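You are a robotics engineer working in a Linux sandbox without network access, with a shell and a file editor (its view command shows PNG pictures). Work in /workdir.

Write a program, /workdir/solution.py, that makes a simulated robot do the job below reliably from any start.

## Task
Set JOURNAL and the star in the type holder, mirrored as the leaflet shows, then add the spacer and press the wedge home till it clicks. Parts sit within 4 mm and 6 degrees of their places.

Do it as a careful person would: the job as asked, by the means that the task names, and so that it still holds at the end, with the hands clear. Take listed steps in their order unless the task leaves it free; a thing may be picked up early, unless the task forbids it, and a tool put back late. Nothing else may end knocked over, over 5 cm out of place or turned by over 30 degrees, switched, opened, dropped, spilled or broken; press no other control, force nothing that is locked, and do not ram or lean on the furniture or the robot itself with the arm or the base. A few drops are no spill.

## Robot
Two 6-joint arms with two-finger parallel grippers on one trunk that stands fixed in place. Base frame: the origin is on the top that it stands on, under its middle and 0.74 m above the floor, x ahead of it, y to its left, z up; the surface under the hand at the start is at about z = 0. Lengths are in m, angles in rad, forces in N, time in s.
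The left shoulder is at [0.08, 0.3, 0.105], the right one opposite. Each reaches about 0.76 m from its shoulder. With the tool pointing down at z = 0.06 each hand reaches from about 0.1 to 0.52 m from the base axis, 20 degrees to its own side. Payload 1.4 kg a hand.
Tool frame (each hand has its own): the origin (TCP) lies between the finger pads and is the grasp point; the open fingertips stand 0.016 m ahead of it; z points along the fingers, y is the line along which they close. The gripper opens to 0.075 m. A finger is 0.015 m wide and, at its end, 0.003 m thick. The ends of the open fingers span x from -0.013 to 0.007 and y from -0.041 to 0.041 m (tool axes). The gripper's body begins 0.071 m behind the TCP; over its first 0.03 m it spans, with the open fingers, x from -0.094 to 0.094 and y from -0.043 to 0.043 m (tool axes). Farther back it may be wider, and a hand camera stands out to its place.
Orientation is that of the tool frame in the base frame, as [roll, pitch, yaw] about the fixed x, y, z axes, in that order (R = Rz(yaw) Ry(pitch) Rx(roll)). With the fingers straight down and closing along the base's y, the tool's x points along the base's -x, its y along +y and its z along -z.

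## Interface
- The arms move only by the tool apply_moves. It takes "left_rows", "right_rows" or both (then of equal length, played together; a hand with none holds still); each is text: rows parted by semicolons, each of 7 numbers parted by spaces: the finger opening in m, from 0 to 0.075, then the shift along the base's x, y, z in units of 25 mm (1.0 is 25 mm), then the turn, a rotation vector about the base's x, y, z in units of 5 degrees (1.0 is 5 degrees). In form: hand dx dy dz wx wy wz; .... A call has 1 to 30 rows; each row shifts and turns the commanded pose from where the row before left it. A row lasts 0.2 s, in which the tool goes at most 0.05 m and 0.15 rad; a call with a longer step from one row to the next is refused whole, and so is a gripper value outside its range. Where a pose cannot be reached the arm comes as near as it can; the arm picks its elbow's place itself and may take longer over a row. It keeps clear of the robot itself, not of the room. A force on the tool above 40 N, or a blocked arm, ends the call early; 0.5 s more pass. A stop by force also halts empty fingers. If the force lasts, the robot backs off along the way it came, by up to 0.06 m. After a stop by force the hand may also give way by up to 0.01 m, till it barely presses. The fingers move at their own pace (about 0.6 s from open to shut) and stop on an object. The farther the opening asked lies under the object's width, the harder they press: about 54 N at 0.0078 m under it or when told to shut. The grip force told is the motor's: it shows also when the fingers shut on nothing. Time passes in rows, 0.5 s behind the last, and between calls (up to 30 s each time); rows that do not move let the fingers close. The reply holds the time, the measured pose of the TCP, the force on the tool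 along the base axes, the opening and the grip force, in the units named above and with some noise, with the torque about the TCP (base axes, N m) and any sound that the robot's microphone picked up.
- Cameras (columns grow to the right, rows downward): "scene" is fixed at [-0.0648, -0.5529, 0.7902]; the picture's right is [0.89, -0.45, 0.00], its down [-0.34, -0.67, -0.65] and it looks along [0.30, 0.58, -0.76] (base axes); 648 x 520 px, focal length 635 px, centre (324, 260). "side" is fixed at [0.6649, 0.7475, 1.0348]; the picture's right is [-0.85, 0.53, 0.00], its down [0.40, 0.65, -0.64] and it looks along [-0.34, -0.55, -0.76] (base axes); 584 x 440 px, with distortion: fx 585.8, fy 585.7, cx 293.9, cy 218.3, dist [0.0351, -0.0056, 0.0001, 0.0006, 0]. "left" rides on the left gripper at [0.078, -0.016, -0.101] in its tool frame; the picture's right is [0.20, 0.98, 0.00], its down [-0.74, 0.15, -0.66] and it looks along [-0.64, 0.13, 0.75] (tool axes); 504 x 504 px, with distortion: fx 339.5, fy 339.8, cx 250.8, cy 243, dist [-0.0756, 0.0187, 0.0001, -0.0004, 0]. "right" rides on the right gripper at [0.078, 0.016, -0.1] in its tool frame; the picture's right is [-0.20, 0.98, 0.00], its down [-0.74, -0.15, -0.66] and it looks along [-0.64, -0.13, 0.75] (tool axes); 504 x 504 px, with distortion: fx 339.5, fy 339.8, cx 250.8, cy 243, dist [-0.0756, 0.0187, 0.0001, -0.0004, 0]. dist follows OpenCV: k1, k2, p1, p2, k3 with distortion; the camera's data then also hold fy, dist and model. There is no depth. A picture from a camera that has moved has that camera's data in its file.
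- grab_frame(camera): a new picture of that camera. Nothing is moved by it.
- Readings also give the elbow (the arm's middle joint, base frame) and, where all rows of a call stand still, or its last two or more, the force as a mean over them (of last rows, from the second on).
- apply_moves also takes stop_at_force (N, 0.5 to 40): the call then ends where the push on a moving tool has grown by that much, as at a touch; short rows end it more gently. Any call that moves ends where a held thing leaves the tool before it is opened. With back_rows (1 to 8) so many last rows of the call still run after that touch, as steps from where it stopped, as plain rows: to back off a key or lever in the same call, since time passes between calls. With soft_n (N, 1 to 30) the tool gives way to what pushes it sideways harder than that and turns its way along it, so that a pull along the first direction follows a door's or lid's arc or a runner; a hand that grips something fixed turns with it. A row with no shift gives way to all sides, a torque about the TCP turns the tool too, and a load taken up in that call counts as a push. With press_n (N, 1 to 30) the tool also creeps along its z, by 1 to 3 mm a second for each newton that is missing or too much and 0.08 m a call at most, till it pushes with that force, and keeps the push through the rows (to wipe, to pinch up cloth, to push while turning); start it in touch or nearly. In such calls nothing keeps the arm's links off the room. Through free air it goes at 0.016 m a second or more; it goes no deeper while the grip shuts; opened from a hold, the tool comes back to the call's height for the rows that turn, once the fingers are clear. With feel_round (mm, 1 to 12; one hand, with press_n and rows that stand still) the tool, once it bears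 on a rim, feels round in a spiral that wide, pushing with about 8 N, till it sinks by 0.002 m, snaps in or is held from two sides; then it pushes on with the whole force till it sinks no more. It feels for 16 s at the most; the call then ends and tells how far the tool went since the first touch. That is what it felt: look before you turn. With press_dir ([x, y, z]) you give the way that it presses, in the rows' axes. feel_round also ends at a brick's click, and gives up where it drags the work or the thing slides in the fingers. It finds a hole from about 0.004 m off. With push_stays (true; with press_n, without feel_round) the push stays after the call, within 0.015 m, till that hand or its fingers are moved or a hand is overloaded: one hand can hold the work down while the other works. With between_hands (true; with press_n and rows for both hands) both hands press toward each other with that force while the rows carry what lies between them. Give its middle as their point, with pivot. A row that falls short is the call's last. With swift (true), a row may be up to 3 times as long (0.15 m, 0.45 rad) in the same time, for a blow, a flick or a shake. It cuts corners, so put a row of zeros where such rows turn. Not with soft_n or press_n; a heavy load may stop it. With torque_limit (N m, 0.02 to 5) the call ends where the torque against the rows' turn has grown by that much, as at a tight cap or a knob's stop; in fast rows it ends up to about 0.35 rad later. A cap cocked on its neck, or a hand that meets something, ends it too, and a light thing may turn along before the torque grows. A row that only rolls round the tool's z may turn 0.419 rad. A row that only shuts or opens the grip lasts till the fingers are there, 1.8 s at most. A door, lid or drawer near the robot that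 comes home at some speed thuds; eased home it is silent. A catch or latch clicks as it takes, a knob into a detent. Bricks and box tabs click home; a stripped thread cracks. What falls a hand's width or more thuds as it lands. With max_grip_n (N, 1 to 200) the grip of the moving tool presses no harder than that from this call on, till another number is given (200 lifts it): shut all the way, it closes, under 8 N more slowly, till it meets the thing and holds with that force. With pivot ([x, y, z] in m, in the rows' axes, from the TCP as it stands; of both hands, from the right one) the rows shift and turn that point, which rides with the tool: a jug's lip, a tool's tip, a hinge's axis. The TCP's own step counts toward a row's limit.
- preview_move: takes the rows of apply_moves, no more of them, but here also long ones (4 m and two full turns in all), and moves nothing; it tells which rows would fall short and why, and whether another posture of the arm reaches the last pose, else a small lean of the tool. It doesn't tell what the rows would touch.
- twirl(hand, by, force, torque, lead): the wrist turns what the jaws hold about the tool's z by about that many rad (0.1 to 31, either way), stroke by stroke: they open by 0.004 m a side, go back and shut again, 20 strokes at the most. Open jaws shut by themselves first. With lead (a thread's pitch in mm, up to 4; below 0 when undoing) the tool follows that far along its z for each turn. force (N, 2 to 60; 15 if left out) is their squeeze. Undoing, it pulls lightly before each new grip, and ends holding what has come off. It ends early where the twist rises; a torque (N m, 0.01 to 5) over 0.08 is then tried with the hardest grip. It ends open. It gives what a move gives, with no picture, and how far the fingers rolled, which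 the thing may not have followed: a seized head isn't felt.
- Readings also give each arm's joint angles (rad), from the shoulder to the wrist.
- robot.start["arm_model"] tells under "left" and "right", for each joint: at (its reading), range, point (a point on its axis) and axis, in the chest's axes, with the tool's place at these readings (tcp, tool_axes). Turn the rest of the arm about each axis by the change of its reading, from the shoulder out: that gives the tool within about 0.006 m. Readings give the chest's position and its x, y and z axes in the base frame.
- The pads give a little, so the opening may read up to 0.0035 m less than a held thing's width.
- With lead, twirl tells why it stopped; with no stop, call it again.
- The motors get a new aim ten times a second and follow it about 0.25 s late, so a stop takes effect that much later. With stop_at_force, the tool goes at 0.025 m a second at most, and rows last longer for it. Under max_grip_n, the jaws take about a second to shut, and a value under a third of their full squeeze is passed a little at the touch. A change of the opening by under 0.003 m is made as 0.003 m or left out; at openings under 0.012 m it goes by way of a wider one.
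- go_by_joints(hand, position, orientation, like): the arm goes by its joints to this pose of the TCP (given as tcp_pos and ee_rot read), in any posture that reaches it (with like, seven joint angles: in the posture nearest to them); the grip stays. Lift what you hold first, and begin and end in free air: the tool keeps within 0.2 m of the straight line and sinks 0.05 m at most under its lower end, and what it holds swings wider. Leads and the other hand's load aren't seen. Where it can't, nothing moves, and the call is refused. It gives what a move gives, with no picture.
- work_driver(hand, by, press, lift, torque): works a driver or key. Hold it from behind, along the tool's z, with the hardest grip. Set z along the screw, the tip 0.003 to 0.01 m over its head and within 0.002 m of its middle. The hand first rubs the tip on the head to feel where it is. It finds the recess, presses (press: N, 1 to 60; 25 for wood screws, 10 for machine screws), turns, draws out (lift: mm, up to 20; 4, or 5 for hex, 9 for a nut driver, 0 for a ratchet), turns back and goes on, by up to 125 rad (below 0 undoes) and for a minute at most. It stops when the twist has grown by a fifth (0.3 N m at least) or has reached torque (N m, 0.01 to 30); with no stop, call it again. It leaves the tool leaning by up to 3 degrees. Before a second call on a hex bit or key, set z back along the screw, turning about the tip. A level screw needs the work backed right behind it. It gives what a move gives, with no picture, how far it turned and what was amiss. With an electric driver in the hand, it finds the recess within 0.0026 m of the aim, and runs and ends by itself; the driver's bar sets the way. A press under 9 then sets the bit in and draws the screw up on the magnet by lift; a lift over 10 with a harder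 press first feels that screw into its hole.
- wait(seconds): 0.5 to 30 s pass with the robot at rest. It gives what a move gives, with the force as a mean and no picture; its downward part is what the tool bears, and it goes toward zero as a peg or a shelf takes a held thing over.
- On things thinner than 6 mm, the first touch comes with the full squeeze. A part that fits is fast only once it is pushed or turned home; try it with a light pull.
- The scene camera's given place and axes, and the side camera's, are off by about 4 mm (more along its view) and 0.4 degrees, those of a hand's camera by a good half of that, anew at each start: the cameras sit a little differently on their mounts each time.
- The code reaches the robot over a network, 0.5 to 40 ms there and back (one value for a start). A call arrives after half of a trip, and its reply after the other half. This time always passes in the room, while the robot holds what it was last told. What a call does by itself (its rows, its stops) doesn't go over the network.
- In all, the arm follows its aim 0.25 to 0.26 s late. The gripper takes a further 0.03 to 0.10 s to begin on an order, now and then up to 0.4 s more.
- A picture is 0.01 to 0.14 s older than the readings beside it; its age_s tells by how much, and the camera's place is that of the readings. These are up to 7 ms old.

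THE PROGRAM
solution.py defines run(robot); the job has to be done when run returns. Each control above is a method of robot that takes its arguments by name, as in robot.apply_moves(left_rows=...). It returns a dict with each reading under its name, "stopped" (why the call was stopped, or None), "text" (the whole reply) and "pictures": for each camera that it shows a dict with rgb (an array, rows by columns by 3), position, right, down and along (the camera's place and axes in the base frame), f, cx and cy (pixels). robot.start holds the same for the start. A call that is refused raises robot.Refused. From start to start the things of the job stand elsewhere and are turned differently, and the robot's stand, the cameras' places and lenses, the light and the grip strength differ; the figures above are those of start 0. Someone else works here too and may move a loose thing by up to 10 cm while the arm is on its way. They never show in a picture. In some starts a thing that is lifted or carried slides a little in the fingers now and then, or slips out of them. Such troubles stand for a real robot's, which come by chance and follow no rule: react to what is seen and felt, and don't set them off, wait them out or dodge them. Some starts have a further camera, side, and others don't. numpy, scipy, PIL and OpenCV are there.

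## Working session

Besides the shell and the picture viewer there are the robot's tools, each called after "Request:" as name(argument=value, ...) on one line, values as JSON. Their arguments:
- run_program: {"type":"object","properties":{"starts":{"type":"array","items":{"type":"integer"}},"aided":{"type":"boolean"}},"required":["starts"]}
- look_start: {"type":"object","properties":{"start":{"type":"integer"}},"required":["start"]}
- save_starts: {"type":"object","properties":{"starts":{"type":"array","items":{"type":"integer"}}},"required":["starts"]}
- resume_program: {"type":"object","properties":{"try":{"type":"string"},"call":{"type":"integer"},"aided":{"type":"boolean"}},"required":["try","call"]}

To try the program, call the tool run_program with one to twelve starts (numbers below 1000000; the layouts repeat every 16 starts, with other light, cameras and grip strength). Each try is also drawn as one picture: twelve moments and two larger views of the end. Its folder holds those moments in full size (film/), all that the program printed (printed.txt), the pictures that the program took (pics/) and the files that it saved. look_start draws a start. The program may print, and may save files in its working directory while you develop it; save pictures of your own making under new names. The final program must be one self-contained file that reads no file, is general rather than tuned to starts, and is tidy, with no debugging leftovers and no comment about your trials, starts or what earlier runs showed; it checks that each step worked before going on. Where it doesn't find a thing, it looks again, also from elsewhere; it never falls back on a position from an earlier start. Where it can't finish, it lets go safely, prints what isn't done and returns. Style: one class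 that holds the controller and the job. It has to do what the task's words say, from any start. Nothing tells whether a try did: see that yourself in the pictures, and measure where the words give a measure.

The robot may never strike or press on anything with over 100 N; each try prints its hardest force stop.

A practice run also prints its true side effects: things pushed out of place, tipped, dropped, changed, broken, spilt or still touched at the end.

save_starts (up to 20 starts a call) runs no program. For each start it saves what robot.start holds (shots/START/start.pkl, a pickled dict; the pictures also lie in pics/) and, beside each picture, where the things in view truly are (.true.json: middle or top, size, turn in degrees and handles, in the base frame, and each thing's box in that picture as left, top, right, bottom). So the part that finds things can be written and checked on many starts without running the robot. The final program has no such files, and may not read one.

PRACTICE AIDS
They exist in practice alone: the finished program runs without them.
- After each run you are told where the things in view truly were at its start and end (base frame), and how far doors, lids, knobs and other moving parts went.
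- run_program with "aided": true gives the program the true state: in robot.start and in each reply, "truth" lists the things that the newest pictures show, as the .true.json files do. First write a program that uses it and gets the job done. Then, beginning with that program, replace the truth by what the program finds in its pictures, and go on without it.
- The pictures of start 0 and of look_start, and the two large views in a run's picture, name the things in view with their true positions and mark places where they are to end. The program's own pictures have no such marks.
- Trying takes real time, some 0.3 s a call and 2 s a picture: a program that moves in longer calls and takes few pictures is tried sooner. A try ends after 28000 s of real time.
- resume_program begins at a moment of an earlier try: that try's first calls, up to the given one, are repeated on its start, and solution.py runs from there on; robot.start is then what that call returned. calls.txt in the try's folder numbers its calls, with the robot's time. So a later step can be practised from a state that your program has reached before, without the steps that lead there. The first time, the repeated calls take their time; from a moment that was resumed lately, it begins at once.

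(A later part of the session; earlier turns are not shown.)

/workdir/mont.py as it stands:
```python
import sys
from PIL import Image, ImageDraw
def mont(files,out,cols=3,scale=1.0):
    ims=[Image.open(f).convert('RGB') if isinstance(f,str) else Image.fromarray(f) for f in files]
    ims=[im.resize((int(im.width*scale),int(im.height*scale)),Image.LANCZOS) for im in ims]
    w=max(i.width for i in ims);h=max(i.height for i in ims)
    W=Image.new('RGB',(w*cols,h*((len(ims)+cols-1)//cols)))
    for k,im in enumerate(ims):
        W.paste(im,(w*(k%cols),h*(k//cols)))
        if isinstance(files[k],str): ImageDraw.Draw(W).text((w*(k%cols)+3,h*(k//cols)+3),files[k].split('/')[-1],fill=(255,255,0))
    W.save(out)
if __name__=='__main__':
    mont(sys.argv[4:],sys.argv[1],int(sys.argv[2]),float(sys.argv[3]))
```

```bash
cd /workdir && sed -n 1,330p src/d_class.py
```

```text
# --------------------------------------------------------------------------------------------- job

class Typesetter:
    """Controls both arms and does the job. A step that goes wrong raises RuntimeError and is tried anew."""

    def __init__(self, robot):
        self.robot, self.reply = robot, robot.start
        self.random = np.random.default_rng(0)
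        self.models = {name: part_model(name) for name in SIZES} | {"holder": holder_model()}
        self.arms = {hand: arm_geometry(robot.start, hand) for hand in HANDS}
        self.things, self.leaflet, self.hints, self.viewpoints = {}, None, [], []
        sizes = [ARM_ERRORS.shape[1]] * len(HANDS) + [6] * len(self.models)
        ends = np.cumsum(sizes)
        self.slots = {name: np.arange(end - size, end) for name, size, end in zip([*HANDS, *self.models], sizes, ends)}
        self.state, self.covariance = np.zeros(ends[-1]), np.zeros((ends[-1], ends[-1]))
        for hand, arm in self.arms.items():
            tool, slot = read_tool(robot.start, hand), self.slots[hand]
            self.state[slot], self.covariance[slot, slot] = ARM_ERRORS[0], ARM_ERRORS[1] ** 2
            arm.mount = inverse(tool) @ camera_of(robot.start["pictures"][hand])
            arm.joints, arm.slack, arm.opening, arm.parked = solve(arm, tool), np.zeros(6), WIDE_OPEN, None
            self.restart(hand)

    # ---- what is known

    def locate(self, name, state=None):
        """The pose of the table, of a hand's tool or of a thing, for the filter's state or several others."""
        state = self.state if state is None else state
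        if name == "table":
            return np.eye(4)
        if name in HANDS:
            return true_tool(self.arms[name], self.arms[name].joints, state[..., self.slots[name]])
        thing = self.things[name]
        return self.locate(thing.parent, state) @ nudged(thing.anchor, state[..., self.slots[name]])

    def relative(self, name, parent):
        return inverse(self.locate(parent)) @ self.locate(name)

    def camera(self, hand, state):
        return self.locate(hand, state) @ self.arms[hand].mount @ twist(state[..., self.slots[hand][MOUNT]])

    def on(self, *parents):
        return [name for name in SIZES if name in self.things and self.things[name].parent in parents]

    def put(self, name, parent, anchor, deviations):
        """Starts anew on a thing that rests at this pose in its parent's frame."""
        slot = self.slots[name]
        self.things[name] = SimpleNamespace(parent=parent, anchor=anchor)
        self.state[slot] = self.covariance[slot] = self.covariance[:, slot] = 0
        self.loosen(name, deviations)

    def loosen(self, name, deviations):
        self.covariance[self.slots[name], self.slots[name]] += deviations ** 2

    def put_on_table(self, name, place, doubt):
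        place = squared(place, 2)
        place[2, 3] = np.abs(place[2, :3]) @ self.models[name].half
        self.put(name, "table", place, spread(doubt, doubt, 0.1, 0.2, 0.2, doubt))

    def expect(self, hand, name):
        """The pose of a thing in the hand's camera, and how it changes with the filter's state."""
        states = self.state + 1e-6 * np.eye(len(self.state) + 1, len(self.state), -1)
        poses = inverse(self.camera(hand, states)) @ self.locate(name, states)
        return poses[0], untwist(inverse(poses[0]) @ poses[1:]).T / 1e-6

    def fuse(self, view, name, fit):
        """Takes in a fitted pose; one that lies far from what was expected counts for less."""
        floor = (0.15 * MM, 0.012, 0.8 * DEG) if name in SIZES else (0.15 * MM, 0.003, 0.15 * DEG)
        noise, before = fit.covariance + sight_spread(fit.pose, *floor, 0, UP), self.state
        for _ in range(2):
            expected, jacobian = self.expect(view.hand, name)
            surprise = untwist(inverse(expected) @ fit.measured) + jacobian @ (self.state - before)
            own = jacobian @ self.covariance @ jacobian.T
            oddness = surprise @ np.linalg.solve(own + noise, surprise)
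            total = own + noise * max(1, oddness / 15)
            gain = np.linalg.solve(total, jacobian @ self.covariance).T
            self.state = before + gain @ surprise
        self.covariance -= gain @ total @ gain.T
        self.covariance = (self.covariance + self.covariance.T) / 2
        return oddness

    def note_tool(self, hand, tool):
        """Takes in a new reading of the tool's pose; what was learnt of the posture fades with the way gone."""
        arm, drift = self.arms[hand], self.slots[hand][DRIFT]
        joints = solve(arm, tool)
        if np.isnan(joints).any():
            joints = np.delete(self.reply[f"{hand}_joint angles"], 2)
        kept = np.exp(-length(joints - arm.joints) / 0.6)
        arm.slack, arm.joints = np.clip(arm.slack + (joints - arm.joints) / (0.12 * DEG), -1, 1), joints
        self.state[drift] *= kept
        self.covariance[drift] *= kept
        self.covariance[:, drift] *= kept
        self.covariance[drift, drift] += (1 - kept ** 2) * ARM_ERRORS[1, DRIFT] ** 2

    # ---- room to move

    def reach(self, hand, tools, margin=0.04):
        """The joints that bring the true tool to these poses; NaN where they come too near a limit."""
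        arm, errors = self.arms[hand], self.state[self.slots[hand]]
        true = solve(arm, inverse(on_base(arm, errors)) @ tools)
        joints = true - give(arm, true - errors[OFFSET], errors)
        return np.where((leeway(arm, joints) > margin)[..., None], joints, np.nan)

    def balls(self, hand, joints, opening, load=()):
        """Balls for the arm's links and then for the hand and its load, at each of these joint poses."""
        arm, errors = self.arms[hand], self.state[self.slots[hand]]
        own = np.r_[hand_balls(opening, np.sign(arm.mount[1, 3])), np.c_[np.reshape(load, (-1, 3)), np.zeros(len(load))]]
        middles = carry(true_tool(arm, joints, errors), own[:, :3])
        radii = np.broadcast_to(own[:, 3:], middles.shape[:-1] + (1,))
        return link_balls(arm, joints + give(arm, joints, errors)), np.concatenate([middles, radii], -1)

    def robot_balls(self, hand, resting=True):
        """Balls for the pole, both bases and each arm but the one named, parked or as it stands."""
        balls = [POLE] + [[(*arm.base[:2], z, 0.047) for z in (0.03, 0.07, 0.11)] for arm in self.arms.values()]
        for other, arm in self.arms.items():
            if other != hand:
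                joints = arm.parked if resting and arm.parked is not None else arm.joints
                balls += self.balls(other, joints, WIDE_OPEN)
        return np.concatenate(balls)

    def leaflet_boxes(self):
        if self.leaflet is None:
            return []
        half = np.array([LEAFLET_SIZE[0], 0.01, LEAFLET_SIZE[1]]) / 2
        return [(self.leaflet @ pose(turn(0, -LEAFLET_LEAN)) @ shift(0, half[1], half[2]), half),
                (self.leaflet @ shift(0, 0.14, 0.08), np.array([half[0], 0.06, 0.08]))]

    def holder_boxes(self):
        if "holder" not in self.things:
            return []
        return [(self.locate("holder") @ shift(*middle), half) for middle, half in np.array(HOLDER_BLOCKS) * MM]

    def low_boxes(self, without=None):
        """The poses and half sizes of what stands on the table."""
        plates = [(shift(*arm.base), np.array([0.036, 0.1, 0.02])) for arm in self.arms.values()]
        parts = [(self.locate(name), self.models[name].half) for name in self.on("table", "holder") if name != without]
        return plates + parts + self.holder_boxes()

    def clearance(self, hand, joints, opening, without=None, load=(), floor=0.0):
        """The room left at each of these joint poses, after margins for the leaflet and the robot itself."""
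        links, own = self.balls(hand, joints, opening, load)
        gaps = (own[..., 2] - own[..., 3]).min(1) - floor
        for frame, half in self.low_boxes(without):
            near = box_distance(own[:, ::9, :3], frame, half).min(1) < 0.12
            gaps[near] = np.minimum(gaps[near], (box_distance(own[near, :, :3], frame, half) - own[0, :, 3]).min(1))
        moving, fixed = np.concatenate([links[:, 4:], own], 1), self.robot_balls(hand)
        for frame, half in self.leaflet_boxes():
            gaps = np.minimum(gaps, (box_distance(moving[..., :3], frame, half) - moving[..., 3]).min(1) - 20 * MM)
        fixed = fixed[(fixed[:, 3] > 0) & (fixed[:, 2] < 0.55)]
        apart = (cdist(moving[..., :3].reshape(-1, 3), fixed[:, :3]) - fixed[:, 3]).min(1).reshape(len(joints), -1)
        folded = length(own[:, -30:, None, :3] - links[:, None, :5, :3]) - own[:, -30:, None, 3] - links[:, None, :5, 3]
        return np.min([gaps, (apart - moving[..., 3]).min(1) - 5 * MM, folded.min((1, 2)) - 5 * MM], 0)

    # ---- motion

    def restart(self, hand):
        arm = self.arms[hand]
        arm.aim, arm.command, arm.lead, arm.bias = arm.joints, forward(arm, arm.joints), np.zeros(6), np.zeros(6)

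    def send(self, hand, path, opening=None, **options):
        """Plays one row for each joint pose and leads each joint by its friction."""
        arm = self.arms[hand]
        arm.opening = arm.opening if opening is None else opening
        for first in range(0, len(path), 30):
            rows, aim, lead, command = [], arm.aim, arm.lead, arm.command
            for joints in path[first:first + 30]:
                aim, lead, before = joints, np.clip(lead + 2 * (joints - aim), -FRICTION, FRICTION), command
                command = forward(arm, aim + lead + arm.bias)
                step = difference(command, before) / spread(25, 25, 25, 5, 5, 5)
                rows.append(" ".join(f"{value:.5f}" for value in (arm.opening, *step)))
            self.reply = self.robot.apply_moves(**{f"{hand}_rows": ";".join(rows)}, **options)
            arm.aim, arm.lead, arm.command = aim, lead, command
            self.note_tool(hand, read_tool(self.reply, hand))
            stopped = self.reply["stopped"] or "out of reach" in self.reply["text"] and "a pose was out of reach"
            if stopped:
                self.restart(hand)
            self.check_hold(hand)
            if stopped:
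                raise RuntimeError(f"the {hand} arm stopped: {stopped}")

    def check_hold(self, hand):
        for name in self.on(hand):
            width = 2 * np.abs(self.things[name].anchor[1, :3]) @ self.models[name].half
            if self.reply[f"{hand}_grip_width"] < width - 5.5 * MM:
                self.lose(name)
                raise RuntimeError(f"{name} slipped out")

    def lose(self, name):
        self.hints.insert(0, self.locate(name)[:3, 3] * [1, 1, 0])
        del self.things[name]

    def rest(self, hand):
        """Accepts where the arm has come to rest in free air, so that the next move starts from there."""
        arm = self.arms[hand]
        offset = arm.aim + arm.lead + arm.bias - arm.joints
        arm.lead = np.clip(offset - arm.bias, -FRICTION, FRICTION)
        arm.aim, arm.bias = arm.joints, offset - arm.lead

    def glide(self, hand, tool, stride=0.012, opening=None):
        """A short, straight move of the true tool."""
        arm, joints = self.arms[hand], self.reach(hand, tool, 0.0)
        if np.isnan(joints).any():
            raise RuntimeError(f"the {hand} arm can't reach the pose")
        self.send(hand, timed(arm, joint_path(arm, arm.aim, joints), stride), opening)

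    def settle(self, hand, tool, tolerance, tries=3):
        """Glides to a pose in free air and trims it till the fingertips are within the tolerance."""
        for _ in range(tries):
            self.glide(hand, tool)
            self.rest(hand)
            if self.miss(hand, tool) < tolerance:
                break

    def miss(self, hand, tool):
        error = difference(tool @ shift(*FINGERTIP), self.locate(hand) @ shift(*FINGERTIP))
        return length(error * [1, 1, 0.5, 0.025, 0.025, 0.025])

    def travel(self, hand, goal, opening=None):
        """Parks the other arm and goes to the joint pose by the shortest free way that it finds."""
        for other, arm in self.arms.items():
            if other != hand and arm.parked is not None and np.abs(arm.aim - arm.parked).max() > 0.1:
                self.follow(other, arm.parked, WIDE_OPEN)
        self.follow(hand, goal, opening)

    def follow(self, hand, goal, opening):
        arm = self.arms[hand]
        start = arm.aim
        load = [point for name in self.on(hand) for point in carry(self.relative(name, hand), corners(self.models[name].half))]
        width = self.reply[f"{hand}_grip_width"] if load else max(arm.opening, opening or 0)

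        def room(path):
            return self.clearance(hand, path, width, load=load, floor=30 * MM)

        needed = min(12 * MM, room(np.array([start, goal])).min() - 2 * MM)
        tucked = np.r_[0, 1, 1, 1, 1, 0]
        detours = [[]]
        for _ in range(150):
            shares = np.sort(self.random.uniform(-0.1, 1.1, self.random.integers(1, 3)).clip(0, 1))
            stops = start + shares[:, None] * (goal - start)
            stops += self.random.uniform(0, 1) * (tucked * (self.folded(hand, 0) - stops) + self.random.normal(0, 0.2, 6))
            detours.append(list(stops))
        for stops in sorted(detours, key=lambda stops: length(np.diff([start, *stops, goal], axis=0)).sum()):
            if stops and leeway(arm, np.array(stops)).min() < 0.04:
                continue
            path = joint_path(arm, start, *stops, goal)
            if leeway(arm, path).min() > min(0.02, leeway(arm, start) - 0.01) and room(path).min() >= needed:
                self.send(hand, timed(arm, path, 0.028 if load else 0.04), opening)
                return self.rest(hand)
        raise RuntimeError(f"the {hand} arm finds no free way")

    def folded(self, hand, swing):
        """Joints that draw the hand in above the table, swung outward by this angle."""
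        arm = self.arms[hand]
        heading = swing * np.sign(arm.base[1])
        return solve(arm, pose(pointing(heading, 15 * DEG), arm.base + turn(2, heading) @ [0.2, 0, 0.16]))

    def rise(self, hand, height=HOVER, opening=None):
        self.glide(hand, shift(z=height) @ true_tool(self.arms[hand], self.arms[hand].aim, self.state[self.slots[hand]]),
                   opening=opening)
        self.rest(hand)

    def set_fingers(self, hand, opening):
        self.send(hand, [self.arms[hand].aim] * 2, opening)

    # ---- seeing

    def snap(self, camera):
        """A new picture with its camera's true pose, its colours and masks that leave the robot out."""
        picture = self.robot.grab_frame(camera=camera)["pictures"][camera]
        view = SimpleNamespace(picture=picture, image=np.float32(picture["rgb"]), camera=camera_of(picture),
                               hand=camera, solids=[])
        covered = np.zeros(view.image.shape[:2], np.uint8)
        gripper = covered.copy()
        if camera in HANDS:
            self.note_tool(camera, view.camera @ inverse(self.arms[camera].mount))
            view.camera = self.camera(camera, self.state)
            tool = inverse(view.camera) @ self.locate(camera)
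            for hull in hand_hulls(self.reply[f"{camera}_grip_width"]):
                view.solids.append((tool, faces_of(hull)))
                cv2.fillConvexPoly(gripper, cv2.convexHull(np.int32(project(picture, carry(tool, hull)))), 1)
        balls = self.robot_balls(camera, resting=False)
        for middle, radius in zip(carry(inverse(view.camera), balls[:, :3]), balls[:, 3]):
            if middle[2] > 0.06 and length(middle[:2]) < 1.4 * middle[2]:
                size = (radius + (0 if camera in HANDS else 0.008)) * picture["f"] / middle[2]
                cv2.circle(covered, np.int32(project(picture, middle)), int(size), 1, cv2.FILLED)
        covered[:4] = covered[-4:] = covered[:, :4] = covered[:, -4:] = 1
        free = (covered | cv2.dilate(gripper, np.ones((9, 9), np.uint8))) == 0
        view.open, view.free, view.colours = np.float32(covered == 0), np.float32(free), colour_classes(picture["rgb"], free)
        return view

    def fit(self, view, name, guess, covariance):
        """Fits a thing's edges near the guess, with all else that is known as what may hide them."""
        model, solids = self.models[name], list(view.solids)
        for other in self.things:
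            frame = inverse(self.camera(view.hand, self.state)) @ self.locate(other)
            if other != name and length(frame[:3, 3] - guess[:3, 3]) < 0.2:
                solids += [(frame, faces) for faces in self.models[other].solids]
        solids += [(None, faces) for faces in model.solids]
        if name == "holder":
            model = with_handle(model, inverse(guess)[:3, 3])
        return fit_edges(view, model, guess, covariance, solids)

    def track(self, view, name):
        """Refines a known thing from the picture; False if it isn't there, None if it is out of sight."""
        guess, jacobian = self.expect(view.hand, name)
        doubt = 2 * jacobian @ self.covariance @ jacobian.T + np.diag(spread(0.3, 0.3, 0.3, 0.3, 0.3, 0.3) ** 2)
        fit = self.fit(view, name, guess, doubt)
        if fit is None or fit.share < 0.35:
            return None
        if fit.score < 0.5:
            return False
        self.fuse(view, name, fit)
        return True

    def calibrate_camera(self, hand):
        """Finds from the fingers' outlines how the camera sits on the hand."""
        for opening in (0.046, WIDE_OPEN):
            self.set_fingers(hand, opening)
            view = self.snap(hand)
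            guess, jacobian = self.expect(hand, hand)
            doubt = 2 * jacobian @ self.covariance @ jacobian.T + np.diag(spread(0.3, 0.3, 0.3, 0.1, 0.1, 0.1) ** 2)
            fit = fit_edges(view, finger_model(self.reply[f"{hand}_grip_width"]), guess, doubt, tries=16)
            if fit is not None and fit.score > 0.5:
                self.fuse(view, hand, fit)

    def look_at(self, point, distance, hands=HANDS):
        """Takes a picture of the point from a nearby pose, if it can from one that it hasn't used for it."""
        heading, lean, stretch = (grid.ravel() for grid in np.meshgrid(
            np.arange(0, 360, 15) * DEG, np.arange(-45, 41, 12) * DEG, [1, 1.2, 1.5, 1.9]))
```

```bash
cd /workdir && sed -n 330,640p src/d_class.py; cat src/z_debug.py; cat replay.py build.py
```

```text
            np.arange(0, 360, 15) * DEG, np.arange(-45, 41, 12) * DEG, [1, 1.2, 1.5, 1.9]))
        used = np.array([eye for aim, eye in self.viewpoints if length(aim - point) < 0.04]).reshape(-1, 3)
        choices = []
        for hand in hands:
            arm, rotations = self.arms[hand], pointing(heading, lean)
            eyes = point - rotations @ (arm.mount[:3, :3] @ [0, -0.29, 0.96]) * (distance * stretch)[:, None]
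            joints = self.reach(hand, pose(rotations, eyes - rotations @ arm.mount[:3, 3]), 0.08)
            usable = np.flatnonzero(~np.isnan(joints[:, 0]))
            if len(usable):
                usable = usable[self.clearance(hand, joints[usable], WIDE_OPEN, floor=30 * MM) > 20 * MM]
            costs = (0.5 * length(joints - arm.aim) + 3 * lean ** 2 + 5 * (stretch - 1)
                     + 3 * np.exp(-(cdist(eyes, used) / 0.09) ** 2).sum(1))
            choices += [(costs[i], hand, joints[i], eyes[i]) for i in usable]
        if not choices:
            return None
        _, hand, joints, eye = min(choices, key=lambda choice: choice[0])
        self.viewpoints.append((point, eye))
        self.travel(hand, joints, WIDE_OPEN)
        return self.snap(hand)

    def overviews(self):
        """Pictures of the fixed cameras with the arms drawn in and swung two ways."""
        views = []
        for swing in (10 * DEG, 70 * DEG):
            for hand in HANDS:
                self.follow(hand, self.folded(hand, swing), WIDE_OPEN)
            views += [self.snap(camera) for camera in self.robot.start["pictures"] if camera not in HANDS]
        return views

    def strays(self, view):
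        """Blobs on the open table that no known thing explains."""
        boxes = self.leaflet_boxes() + self.holder_boxes()
        solids = [faces_of(carry(frame, corners(half + 4 * MM))) for frame, half in boxes]
        solids += [faces_of(carry(self.locate(name), corners(self.models[name].half + 4 * MM))) for name in self.on(*SIZES, *HANDS, "table", "holder")]
        return [blob for blob in find_blobs(view) if blob.on_mat and not any(
            hidden(blob.spot[None] - (blob.spot - view.camera[:3, 3]) * -0.1, view.camera[:3, 3], faces)[0] for faces in solids)]

    def identify(self, view, blob):
        """Tells which loose part the blob is and how it lies, and takes it into the filter."""
        names = [name for name in SIZES if COLOURS[name] == blob.colour and name not in self.on("holder", *HANDS)]
        if not names:
            return None
        matches = read_face(view, blob.spot, names) if blob.colour == "brass" else match_outline(
            view, blob, names[0], self.models[names[0]])
        fits = []
        for likeness, name, place in matches[:10]:
            if likeness > max(0.78, matches[0][0] - 0.07):
                guess = inverse(view.camera) @ place
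                fit = self.fit(view, name, guess, sight_spread(guess, MM, 0.03, 2 * DEG, 3 * DEG, view.camera[2, :3]))
                if fit is not None and fit.score > 0.55:
                    fits.append((fit.score + 0.5 * likeness, name, place, fit))
        if not fits:
            return None
        _, name, place, fit = max(fits, key=lambda entry: entry[0])
        self.put_on_table(name, place, 15)
        self.fuse(view, name, fit)
        view.camera = self.camera(view.hand, self.state)
        return name

    def take_in(self, view):
        """Identifies the strays in a hand's picture, and notes for a closer look those that it can't."""
        for blob in self.strays(view):
            if not (blob.whole and blob.distance < 0.33 and self.identify(view, blob)):
                self.hints.append(blob.spot * [1, 1, 0])

    def find_holder(self, views):
        guess, score = coarse_search(views, HOLDER_MARKS)
        self.put("holder", "table", guess, spread(8, 8, 0.05, 0.02, 0.02, 2))
        for hand in sorted(HANDS, key=lambda hand: -length(self.arms[hand].base - guess[:3, 3])):
            for _ in range(2):
                view = self.look_at(carry(self.locate("holder"), [0, 0.02, FLOOR]), 0.25, [hand])
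                if view is None:
                    break
                guess = inverse(view.camera) @ coarse_search([view], HOLDER_MARKS)[0]
                fit = self.fit(view, "holder", guess, sight_spread(guess, 4 * MM, 0.04, 3 * DEG, 2 * DEG, view.camera[2, :3]))
                if fit is not None and fit.score > 0.5:
                    self.fuse(view, "holder", fit)

    def survey(self):
        for hand, arm in self.arms.items():
            swing = arm.joints[0] * arm.sign * np.sign(arm.base[1])
            self.send(hand, timed(arm, joint_path(arm, arm.aim, self.folded(hand, swing)), 0.04))
            self.rest(hand)
            self.calibrate_camera(hand)
        views = self.overviews()
        for hand, arm in self.arms.items():
            arm.parked = arm.aim
        self.leaflet = coarse_search(views, LEAFLET_MARKS, 0.01)[0]
        self.find_holder(views)
        self.hints = [blob.spot * [1, 1, 0] for view in views for blob in self.strays(view)]
        self.follow_hints(list(SIZES))

    def follow_hints(self, wanted):
        """Looks at the noted spots, the nearest first, till all the wanted parts are known."""
        looked = []
        while self.hints and any(name not in self.things for name in wanted):
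            here = looked[-1] if looked else self.hints[0]
            spot = self.hints.pop(int(length(np.array(self.hints) - here).argmin()))
            known = [self.locate(name)[:3, 3] for name in self.on("table")]
            if any(length((place - spot)[:2]) < 0.022 for place in known) or sum(length(old - spot) < 0.03 for old in looked) > 1:
                continue
            looked.append(spot)
            view = self.look_at(spot + 0.012 * UP, 0.21)
            if view is not None:
                self.take_in(view)

    def search(self, name):
        self.follow_hints([name])
        if name not in self.things:
            self.hints = [blob.spot * [1, 1, 0] for view in self.overviews() for blob in self.strays(view)]
            self.follow_hints([name])
        if name not in self.things:
            raise RuntimeError(f"{name} isn't to be seen")

    # ---- planning

    def holding_costs(self, name, hand, tools, opening, exact=True):
        """What speaks against holding the part with the tool at these poses and coming down to them."""
        arm, shape, tools = self.arms[hand], tools.shape[:-2], tools.reshape(-1, 4, 4)
        costs = np.full(len(tools), np.inf)
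        chosen = np.flatnonzero(tools[:, 2, 2] < -0.5)
        joints = self.reach(hand, np.stack([tools[chosen], shift(z=HOVER) @ tools[chosen]]))
        margin = leeway(arm, joints).min(0)
        chosen, joints, margin = chosen[margin > 0], joints[:, margin > 0], margin[margin > 0]
        if len(chosen):
            outline = hand_balls(opening, np.sign(arm.mount[1, 3]))
            room = (tools[chosen, 2, :3] @ outline[:, :3].T - outline[:, 3]).min(1) + tools[chosen, 2, 3]
            free = room > 2 * MM
            if exact and free.any():
                low, high = (self.clearance(hand, level[free], opening, name) for level in joints)
                room[free] = np.minimum(low, high - 8 * MM)
            lean = np.arccos(-tools[chosen, 2, 2].clip(-1, 1))
            costs[chosen] = np.where(room > 2 * MM, (lean / (30 * DEG)) ** 2 + 8 * (0.22 - margin).clip(0)
                                     + (6 - room / MM).clip(0) ** 2 / 10, np.inf)
        return costs.reshape(shape)

    def stages(self, name, rotations):
        """Poses on free parts of the table at which the part may be put down to be taken anew."""
        spots = np.array(list(itertools.product(np.arange(0.12, 0.5, 0.03), np.arange(-0.66, 0.67, 0.03), [0.015])))
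        room = np.min([box_distance(spots, *box) for box in self.low_boxes(name)]
                      + [box_distance(spots, *box) - 0.06 for box in self.leaflet_boxes()], 0)
        reach = np.array([np.abs(length(spots - arm.base) - 0.33) for arm in self.arms.values()])
        ways = length(spots - self.locate(name)[:3, 3]) + length(spots - self.locate("holder")[:3, 3])
        chosen = []
        for awkward in (reach.max(0), *reach):
            costs = 8 * awkward + ways + 30 * (0.08 - room).clip(0) + np.where(room > 0.04, 0, np.inf)
            for _ in range(3):
                chosen.append(spots[costs.argmin()])
                costs = costs + 10 * (length(spots - chosen[-1]) < 0.07)
        return np.array([pose(turn(2, heading) @ rotation, (*spot[:2], np.abs(rotation[2]) @ self.models[name].half))
                         for rotation in rotations for spot in np.unique(chosen, axis=0)
                         for heading in np.arange(0, 360, 30) * DEG])

    def plan(self, name):
        """The hand, the grasp and the target of the part's next move: its place, or a stage on the way."""
        grasps, place = grasps_of(self.models[name]), self.locate(name)

        def costs_at(places, exact=True, opening=grasps.widths.max() + 16 * MM):
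            tools = places[:, None] @ grasps.tools
            return np.stack([self.holding_costs(name, hand, tools, opening, exact) for hand in HANDS], 1)

        goals = self.locate("holder") @ shift(z=MM) @ place_of(name) @ twins_of(name)
        across = np.where(np.abs(grasps.tools[:, 1, 1]) > 0.9, 0, np.inf)
        here, there = costs_at(place[None])[0] + grasps.costs, costs_at(goals, opening=23 * MM) + across
        total = here + there
        goal, hand, grasp = np.unravel_index(total.argmin(), total.shape)
        if total.min() < 5.5:
            return HANDS[hand], grasps.tools[grasp], "holder", place_of(name) @ twins_of(name)[goal]
        direct = total.min(), (HANDS[hand], grasps.tools[grasp], "holder", place_of(name) @ twins_of(name)[goal])
        level = squared(place, 2)[:3, :3]
        stages = self.stages(name, [np.eye(3)] + ([] if level[2, 2] > 0.9 else [level]))
        via, checked, there = costs_at(stages, False), set(), there.min(0) + grasps.costs
        while True:
            to_go = (via + there).min((1, 2))
            onward = (via + to_go[:, None, None]).min(0) + grasps.costs + 3
            total = here + via + np.minimum(to_go, (via + onward).min((1, 2)))[:, None, None] + 1
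            stage, hand, grasp = np.unravel_index(total.argmin(), total.shape)
            if total.min() >= direct[0]:
                if np.isinf(direct[0]):
                    raise RuntimeError(f"no grasp brings {name} to the holder")
                return direct[1]
            if stage in checked:
                return HANDS[hand], grasps.tools[grasp], "table", stages[stage]
            checked.add(stage)
            via[stage] = costs_at(stages[stage][None])[0]

    # ---- handling

    def look(self, hand, *names):
        """Refines these things from a new picture; one that isn't where it was is looked for in the picture."""
        view = self.snap(hand)
        found = [self.track(view, name) for name in names]
        view.camera = self.camera(hand, self.state)
        return view, found

    def pick(self, name, hand, grasp):
        width = 2 * np.abs(grasp[:3, 1]) @ self.models[name].half
        above = self.reach(hand, shift(z=HOVER) @ self.locate(name) @ grasp, 0.02)
        self.travel(hand, above, width + 18 * MM)
        for height, tolerance in ((HOVER, None), (20 * MM, 1.5 * MM), (0, 0.7 * MM)):
            for _ in range(3):
                if tolerance:
                    self.settle(hand, shift(z=height) @ self.locate(name) @ grasp, tolerance)
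                view, (found,) = self.look(hand, name)
                if found is False:
                    self.lose(name)
                    self.take_in(view)
                    raise RuntimeError(f"{name} has moved")
                if not tolerance or self.miss(hand, shift(z=height) @ self.locate(name) @ grasp) < 1.5 * tolerance:
                    break
        held = squared(self.relative(name, hand), 1)
        held[1, 3] = 0
        self.set_fingers(hand, max(0, width - 9 * MM))
        self.put(name, hand, held, spread(0.8, 0.3, 0.8, 0.7, 2, 0.7))
        self.check_hold(hand)
        self.rise(hand)
        self.look_in_hand(name, hand)

    def look_in_hand(self, name, hand, *others):
        """Refines the held part, which may have slid, and these other things."""
        self.loosen(name, spread(0.3, 0.05, 0.3, 0.1, 0.7, 0.1))
        view, (found, *rest) = self.look(hand, name, *others)
        if found is False:
            self.loosen(name, spread(4, 0.5, 4, 1, 12, 1))
            found = self.track(view, name)
        if not found:
            raise RuntimeError(f"{name} isn't seen in the hand")
        return rest

    def let_go(self, name, hand):
        width = 2 * np.abs(self.things[name].anchor[1, :3]) @ self.models[name].half
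        self.set_fingers(hand, width + 10 * MM)

    def put_down(self, name, hand, place):
        def tool(height):
            return shift(z=height) @ place @ self.relative(hand, name)

        self.travel(hand, self.reach(hand, tool(HOVER), 0.0))
        self.look_in_hand(name, hand)
        self.settle(hand, tool(10 * MM), MM)
        self.glide(hand, tool(-1.5 * MM), 0.005)
        left = self.locate(name)
        self.let_go(name, hand)
        self.put_on_table(name, left, 3)
        self.rise(hand)

    def insert(self, name, hand, place):
        before = self.on("holder")[-1:]
        aside = -1.5 * MM if name == "wedge" else 4 * MM

        def tool(along, height):
            return self.locate("holder") @ shift(along, 0, height) @ place @ self.relative(hand, name)

        self.travel(hand, self.reach(hand, tool(-aside, HOVER), 0.0))
        self.look_in_hand(name, hand, "holder", *before)
        self.settle(hand, tool(-aside, 28 * MM), MM)
        self.look_in_hand(name, hand, "holder", *before)
        for _ in range(5):
            self.settle(hand, tool(-aside, 12 * MM), 0.4 * MM)
            self.look_in_hand(name, hand, "holder", *before)
            if self.miss(hand, tool(-aside, 12 * MM)) < 0.7 * MM:
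                break
        self.glide(hand, tool(-aside, MM), 0.004)
        self.loosen("holder", spread(0.5, 0.5, 0, 0, 0, 0.3))
        self.look_in_hand(name, hand, "holder", *before)
        if name != "wedge":
            if self.relative(name, "holder")[2, 3] - place[2, 3] > 5 * MM:
                self.rise(hand)
                raise RuntimeError(f"{name} doesn't go into the channel")
            self.glide(hand, tool(0.4 * MM, MM), 0.003)
            self.loosen("holder", spread(0.5, 0.5, 0, 0, 0, 0.3))
            self.look_in_hand(name, hand, "holder", *before)
        left = self.relative(name, "holder")
        self.let_go(name, hand)
        self.loosen("holder", spread(0.5, 0.5, 0, 0, 0, 0.3))
        self.put(name, "holder", pose(place[:3, :3], (left[0, 3], 0, place[2, 3] if name != "wedge" else left[2, 3])),
                 spread(1.5, 0.3, 0.2 if name != "wedge" else 2, 0.5, 0.5, 1))
        self.rise(hand, 45 * MM)
        self.look(hand, "holder", *before, name)

    def set_part(self, name):
        for _ in range(8):
            try:
                if name not in self.things:
                    self.search(name)
                if self.things[name].parent == "holder":
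                    return True
                hand, grasp, parent, place = self.plan(name)
                self.pick(name, hand, grasp)
                (self.insert if parent == "holder" else self.put_down)(name, hand, place)
            except RuntimeError as trouble:
                print(f"{name}: {trouble}")
                if self.on(*HANDS):
                    return False
        return False

    def work(self):
        self.survey()
        for name in SIZES:
            if not self.set_part(name):
                print(f"Not done: {name} isn't set.")
                break


def run(robot):
    Typesetter(robot).work()
import pickle, time, traceback, os
np.set_printoptions(suppress=True, precision=2, linewidth=200)
_W={15:'J',22:'O',20:'U',19:'R',21:'N',24:'A',16:'L',25:'star'}
def truth_name(t):
    n=t['name']
    return 'holder' if 'holder' in n else 'leaflet' if 'leaflet' in n else 'spacer' if 'spacer' in n else 'wedge' if 'wedge' in n else _W.get(round(t['size'][0]*1e3),n)
def mmdeg(v): return np.round(np.asarray(v)/spread(1,1,1,1,1,1),1)
class Rec:
    def __init__(s,robot): s.r=robot; s.start=robot.start; s.Refused=robot.Refused; s.log=[]; s.truth={}; s.n=0; s.note(s.start)
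    def note(s,r):
        for t in r.get('truth') or []: s.truth[truth_name(t)]=t
    def __getattr__(s,k):
        def f(**a):
            r=getattr(s.r,k)(**a); s.n+=1; s.log.append((k,a,r)); s.note(r)
            if k!='grab_frame':
                ex=[l for l in r['text'].split('\n') if not l.startswith(('left_','right_','chest','time')) and 'allow a turn' not in l]
                if ex or r.get('stopped'): print('   #%d'%s.n,k,r.get('stopped'),ex)
            return r
        return f
class Dbg(Typesetter):
    V=1; DRAW=False
    def say(s,*a): print('#%d t%.0f'%(s.robot.n,s.reply.get('time',0)),*a)
    def fit(s,view,name,guess,cov):
        f=super().fit(view,name,guess,cov); s.last=f
        if f is not None and s.DRAW: s.draw(view,name,f)
        return f
    def draw(s,view,name,f):
        if not hasattr(view,'canvas'): view.canvas=cv2.resize(np.uint8(255*(view.image/view.image.max())**.7),None,fx=2,fy=2,interpolation=cv2.INTER_CUBIC); view.n=s.robot.n
        for q in f.pixels: cv2.circle(view.canvas,np.int32(((q+.5)*2-.5)*8),7,(0,0,255) if name!='holder' else (255,0,0),-1,cv2.LINE_AA,3)
        os.makedirs('ov',exist_ok=True); cv2.imwrite('ov/%03d.jpg'%view.n,view.canvas[:800,:,::-1])
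    def track(s,view,name):
        r=super().track(view,name)
        if not r: s.say('  track',name,r,s.last and (round(s.last.score,2),round(s.last.share,2),s.last.count))
        return r
    def fuse(s,view,name,fit):
        e=s.expect(view.hand,name)[0]; d=difference(fit.pose,e); rng=length(fit.measured[:3,3])/length(e[:3,3])-1
        o=super().fuse(view,name,fit)
        s.stats.append((s.robot.n,name,s.things[name].parent if name in s.things else '',fit.score,o,rng,length(e[:3,3])))
        if s.V>1 or o>30: s.say('  fuse',view.hand[0],name,'sc %.2f n%d odd %.0f'%(fit.score,fit.count,o),mmdeg(d),'range %.1f%%'%(rng*100))
        return o
    def identify(s,view,blob):
        n=super().identify(view,blob)
        if s.V>0: s.say(' identify',blob.colour,blob.spot[:2].round(3).tolist(),'d%.2f'%blob.distance,n,s.vs(n) if n else '')
        return n
    def vs(s,n):
        t=s.robot.truth.get(n)
        if not t: return ''
        M=s.locate(n) if n!='leaflet' else s.leaflet; M=M@shift(y={'holder':.059,'leaflet':.0965}.get(n,0))
        return 'vs truth %s %.0f'%(((M[:2,3]-t['centre'][:2])*1e3).round(),(np.arctan2(M[1,0],M[0,0])/DEG-t['yaw']+180)%360-180)
    def survey(s):
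        super().survey(); s.say('survey done; missing',[n for n in SIZES if n not in s.things],'|',s.vs('holder'),'|',s.vs('leaflet'))
    def plan(s,name):
        t0=time.time(); h,g,par,pl=super().plan(name); T=s.locate(name)@g; U=s.locate(par)@pl@g
        ln=lambda T:np.arcsin(-T[2,0])/DEG
        s.say('plan',name,h,par,'lean %.0f -> %.0f'%(ln(T),ln(U)),'tip',(carry(g,FINGERTIP)*1e3).round(1),'camside %.1f'%(inverse(s.locate('holder'))@U)[0,0],(pl[:2,3].round(2) if par=='table' else ''),'%.1fs'%(time.time()-t0))
        return h,g,par,pl
    def look_in_hand(s,name,hand,*o):
        r=super().look_in_hand(name,hand,*o)
        if s.V>0 and o:
            R=s.relative(name,'holder'); d=min((difference(R,place_of(name)@t) for t in twins_of(name)),key=lambda d:length(d[3:]))
            s.say('  held',name,mmdeg(d),'F',s.reply[hand+'_force'])
        elif s.V>0: s.say('  in hand',name,mmdeg(s.state[s.slots[name]]),'w',s.reply[hand+'_grip_width'],s.reply[hand+'_finger_force'])
        return r
    def settle(s,hand,tool,tol,tries=3):
        n=s.robot.n; super().settle(hand,tool,tol,tries)
        if s.V>1: s.say('  settle',s.robot.n-n,'miss %.2f'%(s.miss(hand,tool)*1e3))
    def insert(s,name,hand,place):
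        super().insert(name,hand,place); s.say('SET',name,mmdeg(difference(s.relative(name,'holder'),place)),s.vs(name))
def report(tr):
    if 'holder' not in tr: return
    t=tr['holder']; H=pose(turn(2,t['yaw']*DEG),np.array(t['centre'])*[1,1,0])@shift(y=-.059)
    print('TRUTH',' | '.join('%s %s y%.0f t%d'%(n,((carry(inverse(H),tr[n]['centre'])-place_of(n)[:3,3])*1e3).round().astype(int).tolist(),(tr[n]['yaw']-t['yaw']+180)%360-180,tr[n]['tilt']) for n in SIZES if n in tr))
def run(robot):
    rec=Rec(robot); t0=time.time(); Dbg.stats=[]; d=Dbg(rec)
    try: d.work()
    except Exception: traceback.print_exc(); print(traceback.format_exc())
    if getattr(robot,'replay',False): return d
    rec.grab_frame(camera='scene'); report(rec.truth); print('calls',rec.n,'real %.0f'%(time.time()-t0))
    for k,a,r in rec.log:
        for p in (r.get('pictures') or {}).values(): p['rgb']=cv2.imencode('.png',p['rgb'])[1]
    pickle.dump((dict(rec.start),[(k,a,dict(r)) for k,a,r in rec.log],Dbg.stats),open('log.pkl','wb'))
import sys,pickle,glob,subprocess,cv2,numpy as np
class Replay:
    replay=True
    class Refused(Exception): pass
    def __init__(s,run):
        s.start,s.log,s.stats=pickle.load(open(glob.glob(f'/workdir/runs/{run}*/log.pkl')[0],'rb')); s.i=0
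    def __getattr__(s,k):
        def f(**a):
            if s.i>=len(s.log) or s.log[s.i][0]!=k: print('replay ends at',s.i+1,k); raise SystemExit
            r=s.log[s.i][2]; s.i+=1
            for p in (r.get('pictures') or {}).values():
                if p['rgb'].ndim<3: p['rgb']=cv2.imdecode(p['rgb'],1)
            return r
        return f
def load():
    G={}; exec(compile(open('/workdir/sol.py').read()+'\n\n'+open('/workdir/src/z_debug.py').read(),'/workdir/tmp/_s.py','exec'),G); open('/workdir/tmp/_s.py','w').write(open('/workdir/sol.py').read()+'\n\n'+open('/workdir/src/z_debug.py').read()); return G
if __name__=='__main__':
    G=load()
    for l in sys.argv[2:]: exec(l,G)
    G['run'](Replay(sys.argv[1]))
import sys,glob
sys.path.insert(0,'/workdir/tmp')
s=''.join(open(f).read() for f in sorted(glob.glob('/workdir/src/[a-y]_*.py')))
if '@GLYPHS@' in s:
    import glyphs_mm; s=s.replace('@GLYPHS@',glyphs_mm.text())
open('/workdir/sol.py','w').write(s)
if len(sys.argv)>1:
    if sys.argv[1]!='final': s+='\n\n'+open('/workdir/src/z_debug.py').read()+'\n'+' \n'.join(sys.argv[2:])+'\n'
    open('/workdir/solution.py','w').write(s)
```

```bash
cd /workdir && ls runs/009_start0/ov | tr '\n' ' ' && cat runs/009_start0/printed.txt | sed -n '/survey done/,$p' | cut -c1-200
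```

```text
020.jpg 022.jpg 026.jpg 028.jpg 032.jpg 034.jpg 036.jpg 042.jpg 044.jpg 046.jpg 064.jpg 072.jpg 074.jpg 077.jpg 080.jpg 082.jpg 086.jpg 089.jpg 091.jpg 095.jpg 099.jpg 101.jpg 103.jpg 106.jpg 108.jpg 112.jpg 116.jpg 120.jpg 123.jpg 125.jpg 129.jpg 133.jpg 137.jpg 141.jpg 145.jpg 149.jpg 151.jpg 153.jpg 156.jpg #77 t138 survey done; missing [] | vs truth [-2. -6.] -1 | vs truth [2. 5.] -0
#77 t138 plan J right holder lean -0 -> 0 tip [4. 0. 1.] camside 1.0  0.3s
#80 t144   fuse r J sc 0.76 n199 odd 3 [ 0.5  1.1 -1.5 -0.2 -1.1  0.1] range -1.4%
#81 t146   settle 1 miss 0.76
#82 t146   fuse r J sc 0.76 n199 odd 3 [ 0.2  0.2 -1.4 -0.2 -0.8 -0.4] range -1.1%
#85 t149   settle 3 miss 0.80
#86 t149   fuse r J sc 0.70 n199 odd 2 [ 0.  -0.  -0.3 -0.1 -0.7 -0.4] range -0.3%
#89 t152   fuse r J sc 0.76 n159 odd 1 [ 0.1  0.1 -0.4 -0.1 -0.4 -0.4] range -0.4%
#89 t152   in hand J [-0.   0.1 -0.1  0.3  0.  -0. ] w 0.0245 46.6
#91 t157   fuse r J sc 0.76 n159 odd 0 [ 0.1  0.  -0.3  0.  -0.1 -0.1] range -0.3%
#91 t157   fuse r holder sc 0.75 n468 odd 3 [ 0.2  0.8 -0.3  0.2  0.  -0.4] range -0.1%
#91 t157   held J [-1.6  0.2 50.8 -0.2  0.6 -0.5] F [-0.3, -0.3, -1.5]
#94 t161   settle 3 miss 0.34
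#95 t161   fuse r J sc 0.78 n159 odd 0 [ 0.   0.  -0.3 -0.  -0.  -0.1] range -0.4%
#95 t161   fuse r holder sc 0.75 n367 odd 2 [-0.3  0.2 -0.1  0.2 -0.2 -0. ] range 0.0%
#95 t161   held J [-3.4 -0.  28.2  0.1  0.1  0.3] F [0.1, -0.2, -1.1]
#98 t164   settle 3 miss 0.52
#99 t164   fuse r J sc 0.78 n159 odd 0 [ 0.   0.1 -0.4 -0.1 -0.1 -0.1] range -0.4%
#99 t164   fuse r holder sc 0.73 n305 odd 3 [-0.6 -0.4 -0.1  0.4 -0.1  0.1] range 0.1%
#99 t164   held J [-3.6  0.3 12.1  0.1  0.1  0.1] F [-0.1, -0.6, -1.3]
#101 t166   fuse r J sc 0.78 n159 odd 0 [-0.   0.  -0.3  0.1 -0.1 -0.1] range -0.3%
#101 t166   fuse r holder sc 0.70 n268 odd 1 [-0.1 -0.   0.4  0.2 -0.   0.1] range 0.3%
#101 t166   held J [-2.8 -0.   2.5 -0.   0.1  0.1] F [-0.3, 0.1, 1.5]
#103 t167   fuse r J sc 0.76 n143 odd 0 [-0.  -0.  -0.5  0.4 -0.1 -0.1] range -0.6%
#103 t167   fuse r holder sc 0.70 n271 odd 2 [-0.6 -0.3 -0.3  0.2 -0.   0. ] range -0.1%
#103 t167   held J [-1.8 -0.1  2.9  0.2  0.2  0.1] F [0.4, 0.3, 0.2]
#106 t170   fuse r holder sc 0.73 n628 odd 3 [ 0.8  0.7 -0.6 -0.3  0.2 -0.4] range -0.2%
#106 t170   fuse r J sc 0.77 n199 odd 4 [ 0.1  1.3 -0.6  0.6 -0.3  0. ] range -1.9%
#106 t170 SET J [-3.   0.1  0.   0.1 -0.1 -0.2] vs truth [-4. -5.] -1
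#106 t170 plan O right holder lean 0 -> -0 tip [-4.  0.  1.] camside 1.0  0.7s
#108 t174   fuse r O sc 0.81 n234 odd 1 [-0.8 -0.3 -1.  -0.1 -0.5 -0.2] range -0.6%
#111 t177   settle 3 miss 1.27
#112 t177   fuse r O sc 0.78 n234 odd 1 [ 0.2 -0.3  0.1 -0.3 -0.4 -0.2] range 0.1%
#115 t181   settle 3 miss 0.61
#116 t181   fuse r O sc 0.67 n234 odd 3 [-0.9 -0.6  0.9 -0.1 -0.5  0. ] range 0.8%
#119 t185   settle 3 miss 0.60
#120 t185   fuse r O sc 0.70 n234 odd 1 [-0.  -0.1  0.4 -0.3 -0.5  0.1] range 0.3%
#123 t188   fuse r O sc 0.80 n207 odd 2 [ 0.4  0.3  1.  -0.4 -0.   0.1] range 0.8%
#123 t188   in hand O [-0.6  0.2  0.   0.  -0.3  0.1] w 0.0248 49.5
#125 t191   fuse r O sc 0.78 n207 odd 0 [ 0.1 -0.1  0.5 -0.1  0.1  0.1] range 0.4%
#125 t191   fuse r holder sc 0.75 n496 odd 2 [ 0.3  0.  -0.6  0.1 -0.2 -0. ] range -0.3%
#125 t191   fuse r J sc 0.72 n199 odd 6 [ 0.2  0.9 -1.3 -0.1 -0.   0.1] range -2.6%
#125 t191   held O [-0.9  1.8 50.7 -0.3  0.1 -0.1] F [0.4, 1.1, -1.8]
#128 t195   settle 3 miss 0.94
#129 t195   fuse r O sc 0.77 n207 odd 0 [ 0.1 -0.   0.1 -0.   0.1  0.2] range 0.1%
#129 t195   fuse r holder sc 0.75 n433 odd 1 [-0.3  0.2  0.1 -0.1 -0.2 -0.1] range 0.0%
#129 t195   fuse r J sc 0.73 n199 odd 5 [ 0.2  0.8 -1.6 -0.2  0.1 -0. ] range -2.5%
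#129 t195   held O [-3.7 -0.1 26.9  0.1 -0.1  0.1] F [0.2, 1.0, -0.2]
#132 t199   settle 3 miss 0.82
#133 t199   fuse r O sc 0.75 n187 odd 1 [-0.  -0.1 -0.2  0.7 -0.2 -0. ] range -0.3%
#133 t199   fuse r holder sc 0.74 n370 odd 5 [-0.3 -1.3 -0.3  0.4 -0.3  0. ] range -0.0%
#133 t199   fuse r J sc 0.73 n199 odd 4 [ 0.2  0.6 -1.7 -0.2  0.1 -0. ] range -2.5%
#133 t199   held O [-3.7  0.4 10.8  0.  -0.3  0.1] F [-0.3, -0.6, -1.6]
#136 t202   settle 3 miss 0.53
#137 t202   fuse r O sc 0.76 n182 odd 0 [ 0.  -0.  -0.1  0.4 -0.   0. ] range -0.2%
#137 t202   fuse r holder sc 0.74 n380 odd 3 [ 0.4 -0.1  0.3  0.2 -0.1 -0.1] range 0.3%
#137 t202   fuse r J sc 0.69 n199 odd 4 [ 0.2  0.6 -1.1 -0.2  0.3 -0. ] range -2.0%
#137 t202   held O [-2.6  0.8 12.5  0.2 -0.  -0. ] F [0.4, 0.6, -1.6]
#140 t206   settle 3 miss 0.42
#141 t206   fuse r O sc 0.77 n187 odd 0 [ 0.  -0.  -0.3  0.4 -0.2  0. ] range -0.4%
#141 t206   fuse r holder sc 0.74 n375 odd 1 [-0.2 -0.2  0.1  0.2 -0.   0. ] range 0.1%
#141 t206   fuse r J sc 0.71 n199 odd 2 [ 0.1  0.4 -1.  -0.1  0.1 -0. ] range -1.7%
#141 t206   held O [-2.8 -0.1 12.2 -0.1 -0.2 -0. ] F [0.3, 1.1, -0.9]
#144 t209   settle 3 miss 0.78
#145 t209   fuse r O sc 0.75 n188 odd 0 [ 0.   0.  -0.4  0.2 -0.   0.1] range -0.4%
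#145 t209   fuse r holder sc 0.75 n379 odd 2 [ 0.3  0.1  0.4  0.2 -0.1 -0. ] range 0.3%
#145 t209   fuse r J sc 0.76 n182 odd 6 [ 0.2  0.7 -1.2 -0.2  0.3 -0.2] range -2.4%
#145 t209   held O [-1.9  0.2 12.6  0.2 -0.1  0. ] F [0.2, -0.1, -0.1]
#148 t213   settle 3 miss 0.67
#149 t213   fuse r O sc 0.75 n184 odd 0 [ 0.   0.  -0.3  0.2 -0.   0.1] range -0.3%
#149 t213   fuse r holder sc 0.76 n388 odd 2 [-0.3 -0.4  0.1  0.2 -0.2 -0. ] range 0.1%
#149 t213   fuse r J sc 0.71 n199 odd 3 [ 0.   0.3 -1.1 -0.1  0.1 -0.1] range -2.0%
#149 t213   held O [-3.7  0.4 13.2  0.1  0.   0.1] F [0.1, -0.3, -0.3]
#151 t215   fuse r O sc 0.76 n181 odd 1 [-0.   0.  -0.6  0.4  0.1 -0.1] range -0.8%
#151 t215   fuse r holder sc 0.71 n346 odd 2 [-0.1 -0.3  0.5  0.1 -0.1  0. ] range 0.4%
#151 t215   fuse r J sc 0.70 n171 odd 3 [ 0.   0.4 -0.9 -0.2  0.   0. ] range -1.8%
#151 t215   held O [-2.  -0.4  3.1  0.1 -0.1  0.2] F [0.4, -0.4, 1.2]
#153 t216   fuse r O sc 0.77 n182 odd 0 [-0.   0.  -0.5  0.2 -0.  -0. ] range -0.6%
#153 t216   fuse r holder sc 0.73 n346 odd 2 [-0.2 -0.5 -0.   0.2 -0.1  0.1] range 0.1%
#153 t216   fuse r J sc 0.75 n153 odd 3 [ 0.   0.1 -0.9 -0.3  0.2 -0. ] range -1.8%
#153 t216   held O [-0.7 -0.4  3.6  0.1 -0.   0.2] F [-1.2, 1.6, 0.4]
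#156 t219   fuse r holder sc 0.73 n678 odd 2 [ 0.1  0.9 -0.3 -0.3  0.1 -0.3] range -0.1%
#156 t219   fuse r J sc 0.78 n199 odd 6 [-0.   0.4 -2.1  0.1  0.3 -0.1] range -3.0%
#156 t219   fuse r O sc 0.72 n205 odd 6 [ 0.5  2.1  0.1 -0.5 -0.1  0.3] range -2.6%
#156 t219 SET O [-2.8  0.1  0.1  0.1 -0.  -0.2] vs truth [-5. -6.] -1
```

```bash
cd /workdir/runs/009_start0/ov && python3 ../../../mont.py /workdir/tmp/m.png 3 0.62 099.jpg 103.jpg 106.jpg 149.jpg 153.jpg 156.jpg; tail -3 ../printed.txt | cut -c1-600
```

```text
#156 t219   fuse r J sc 0.78 n199 odd 6 [-0.   0.4 -2.1  0.1  0.3 -0.1] range -3.0%
#156 t219   fuse r O sc 0.72 n205 odd 6 [ 0.5  2.1  0.1 -0.5 -0.1  0.3] range -2.6%
#156 t219 SET O [-2.8  0.1  0.1  0.1 -0.  -0.2] vs truth [-5. -6.] -1
```

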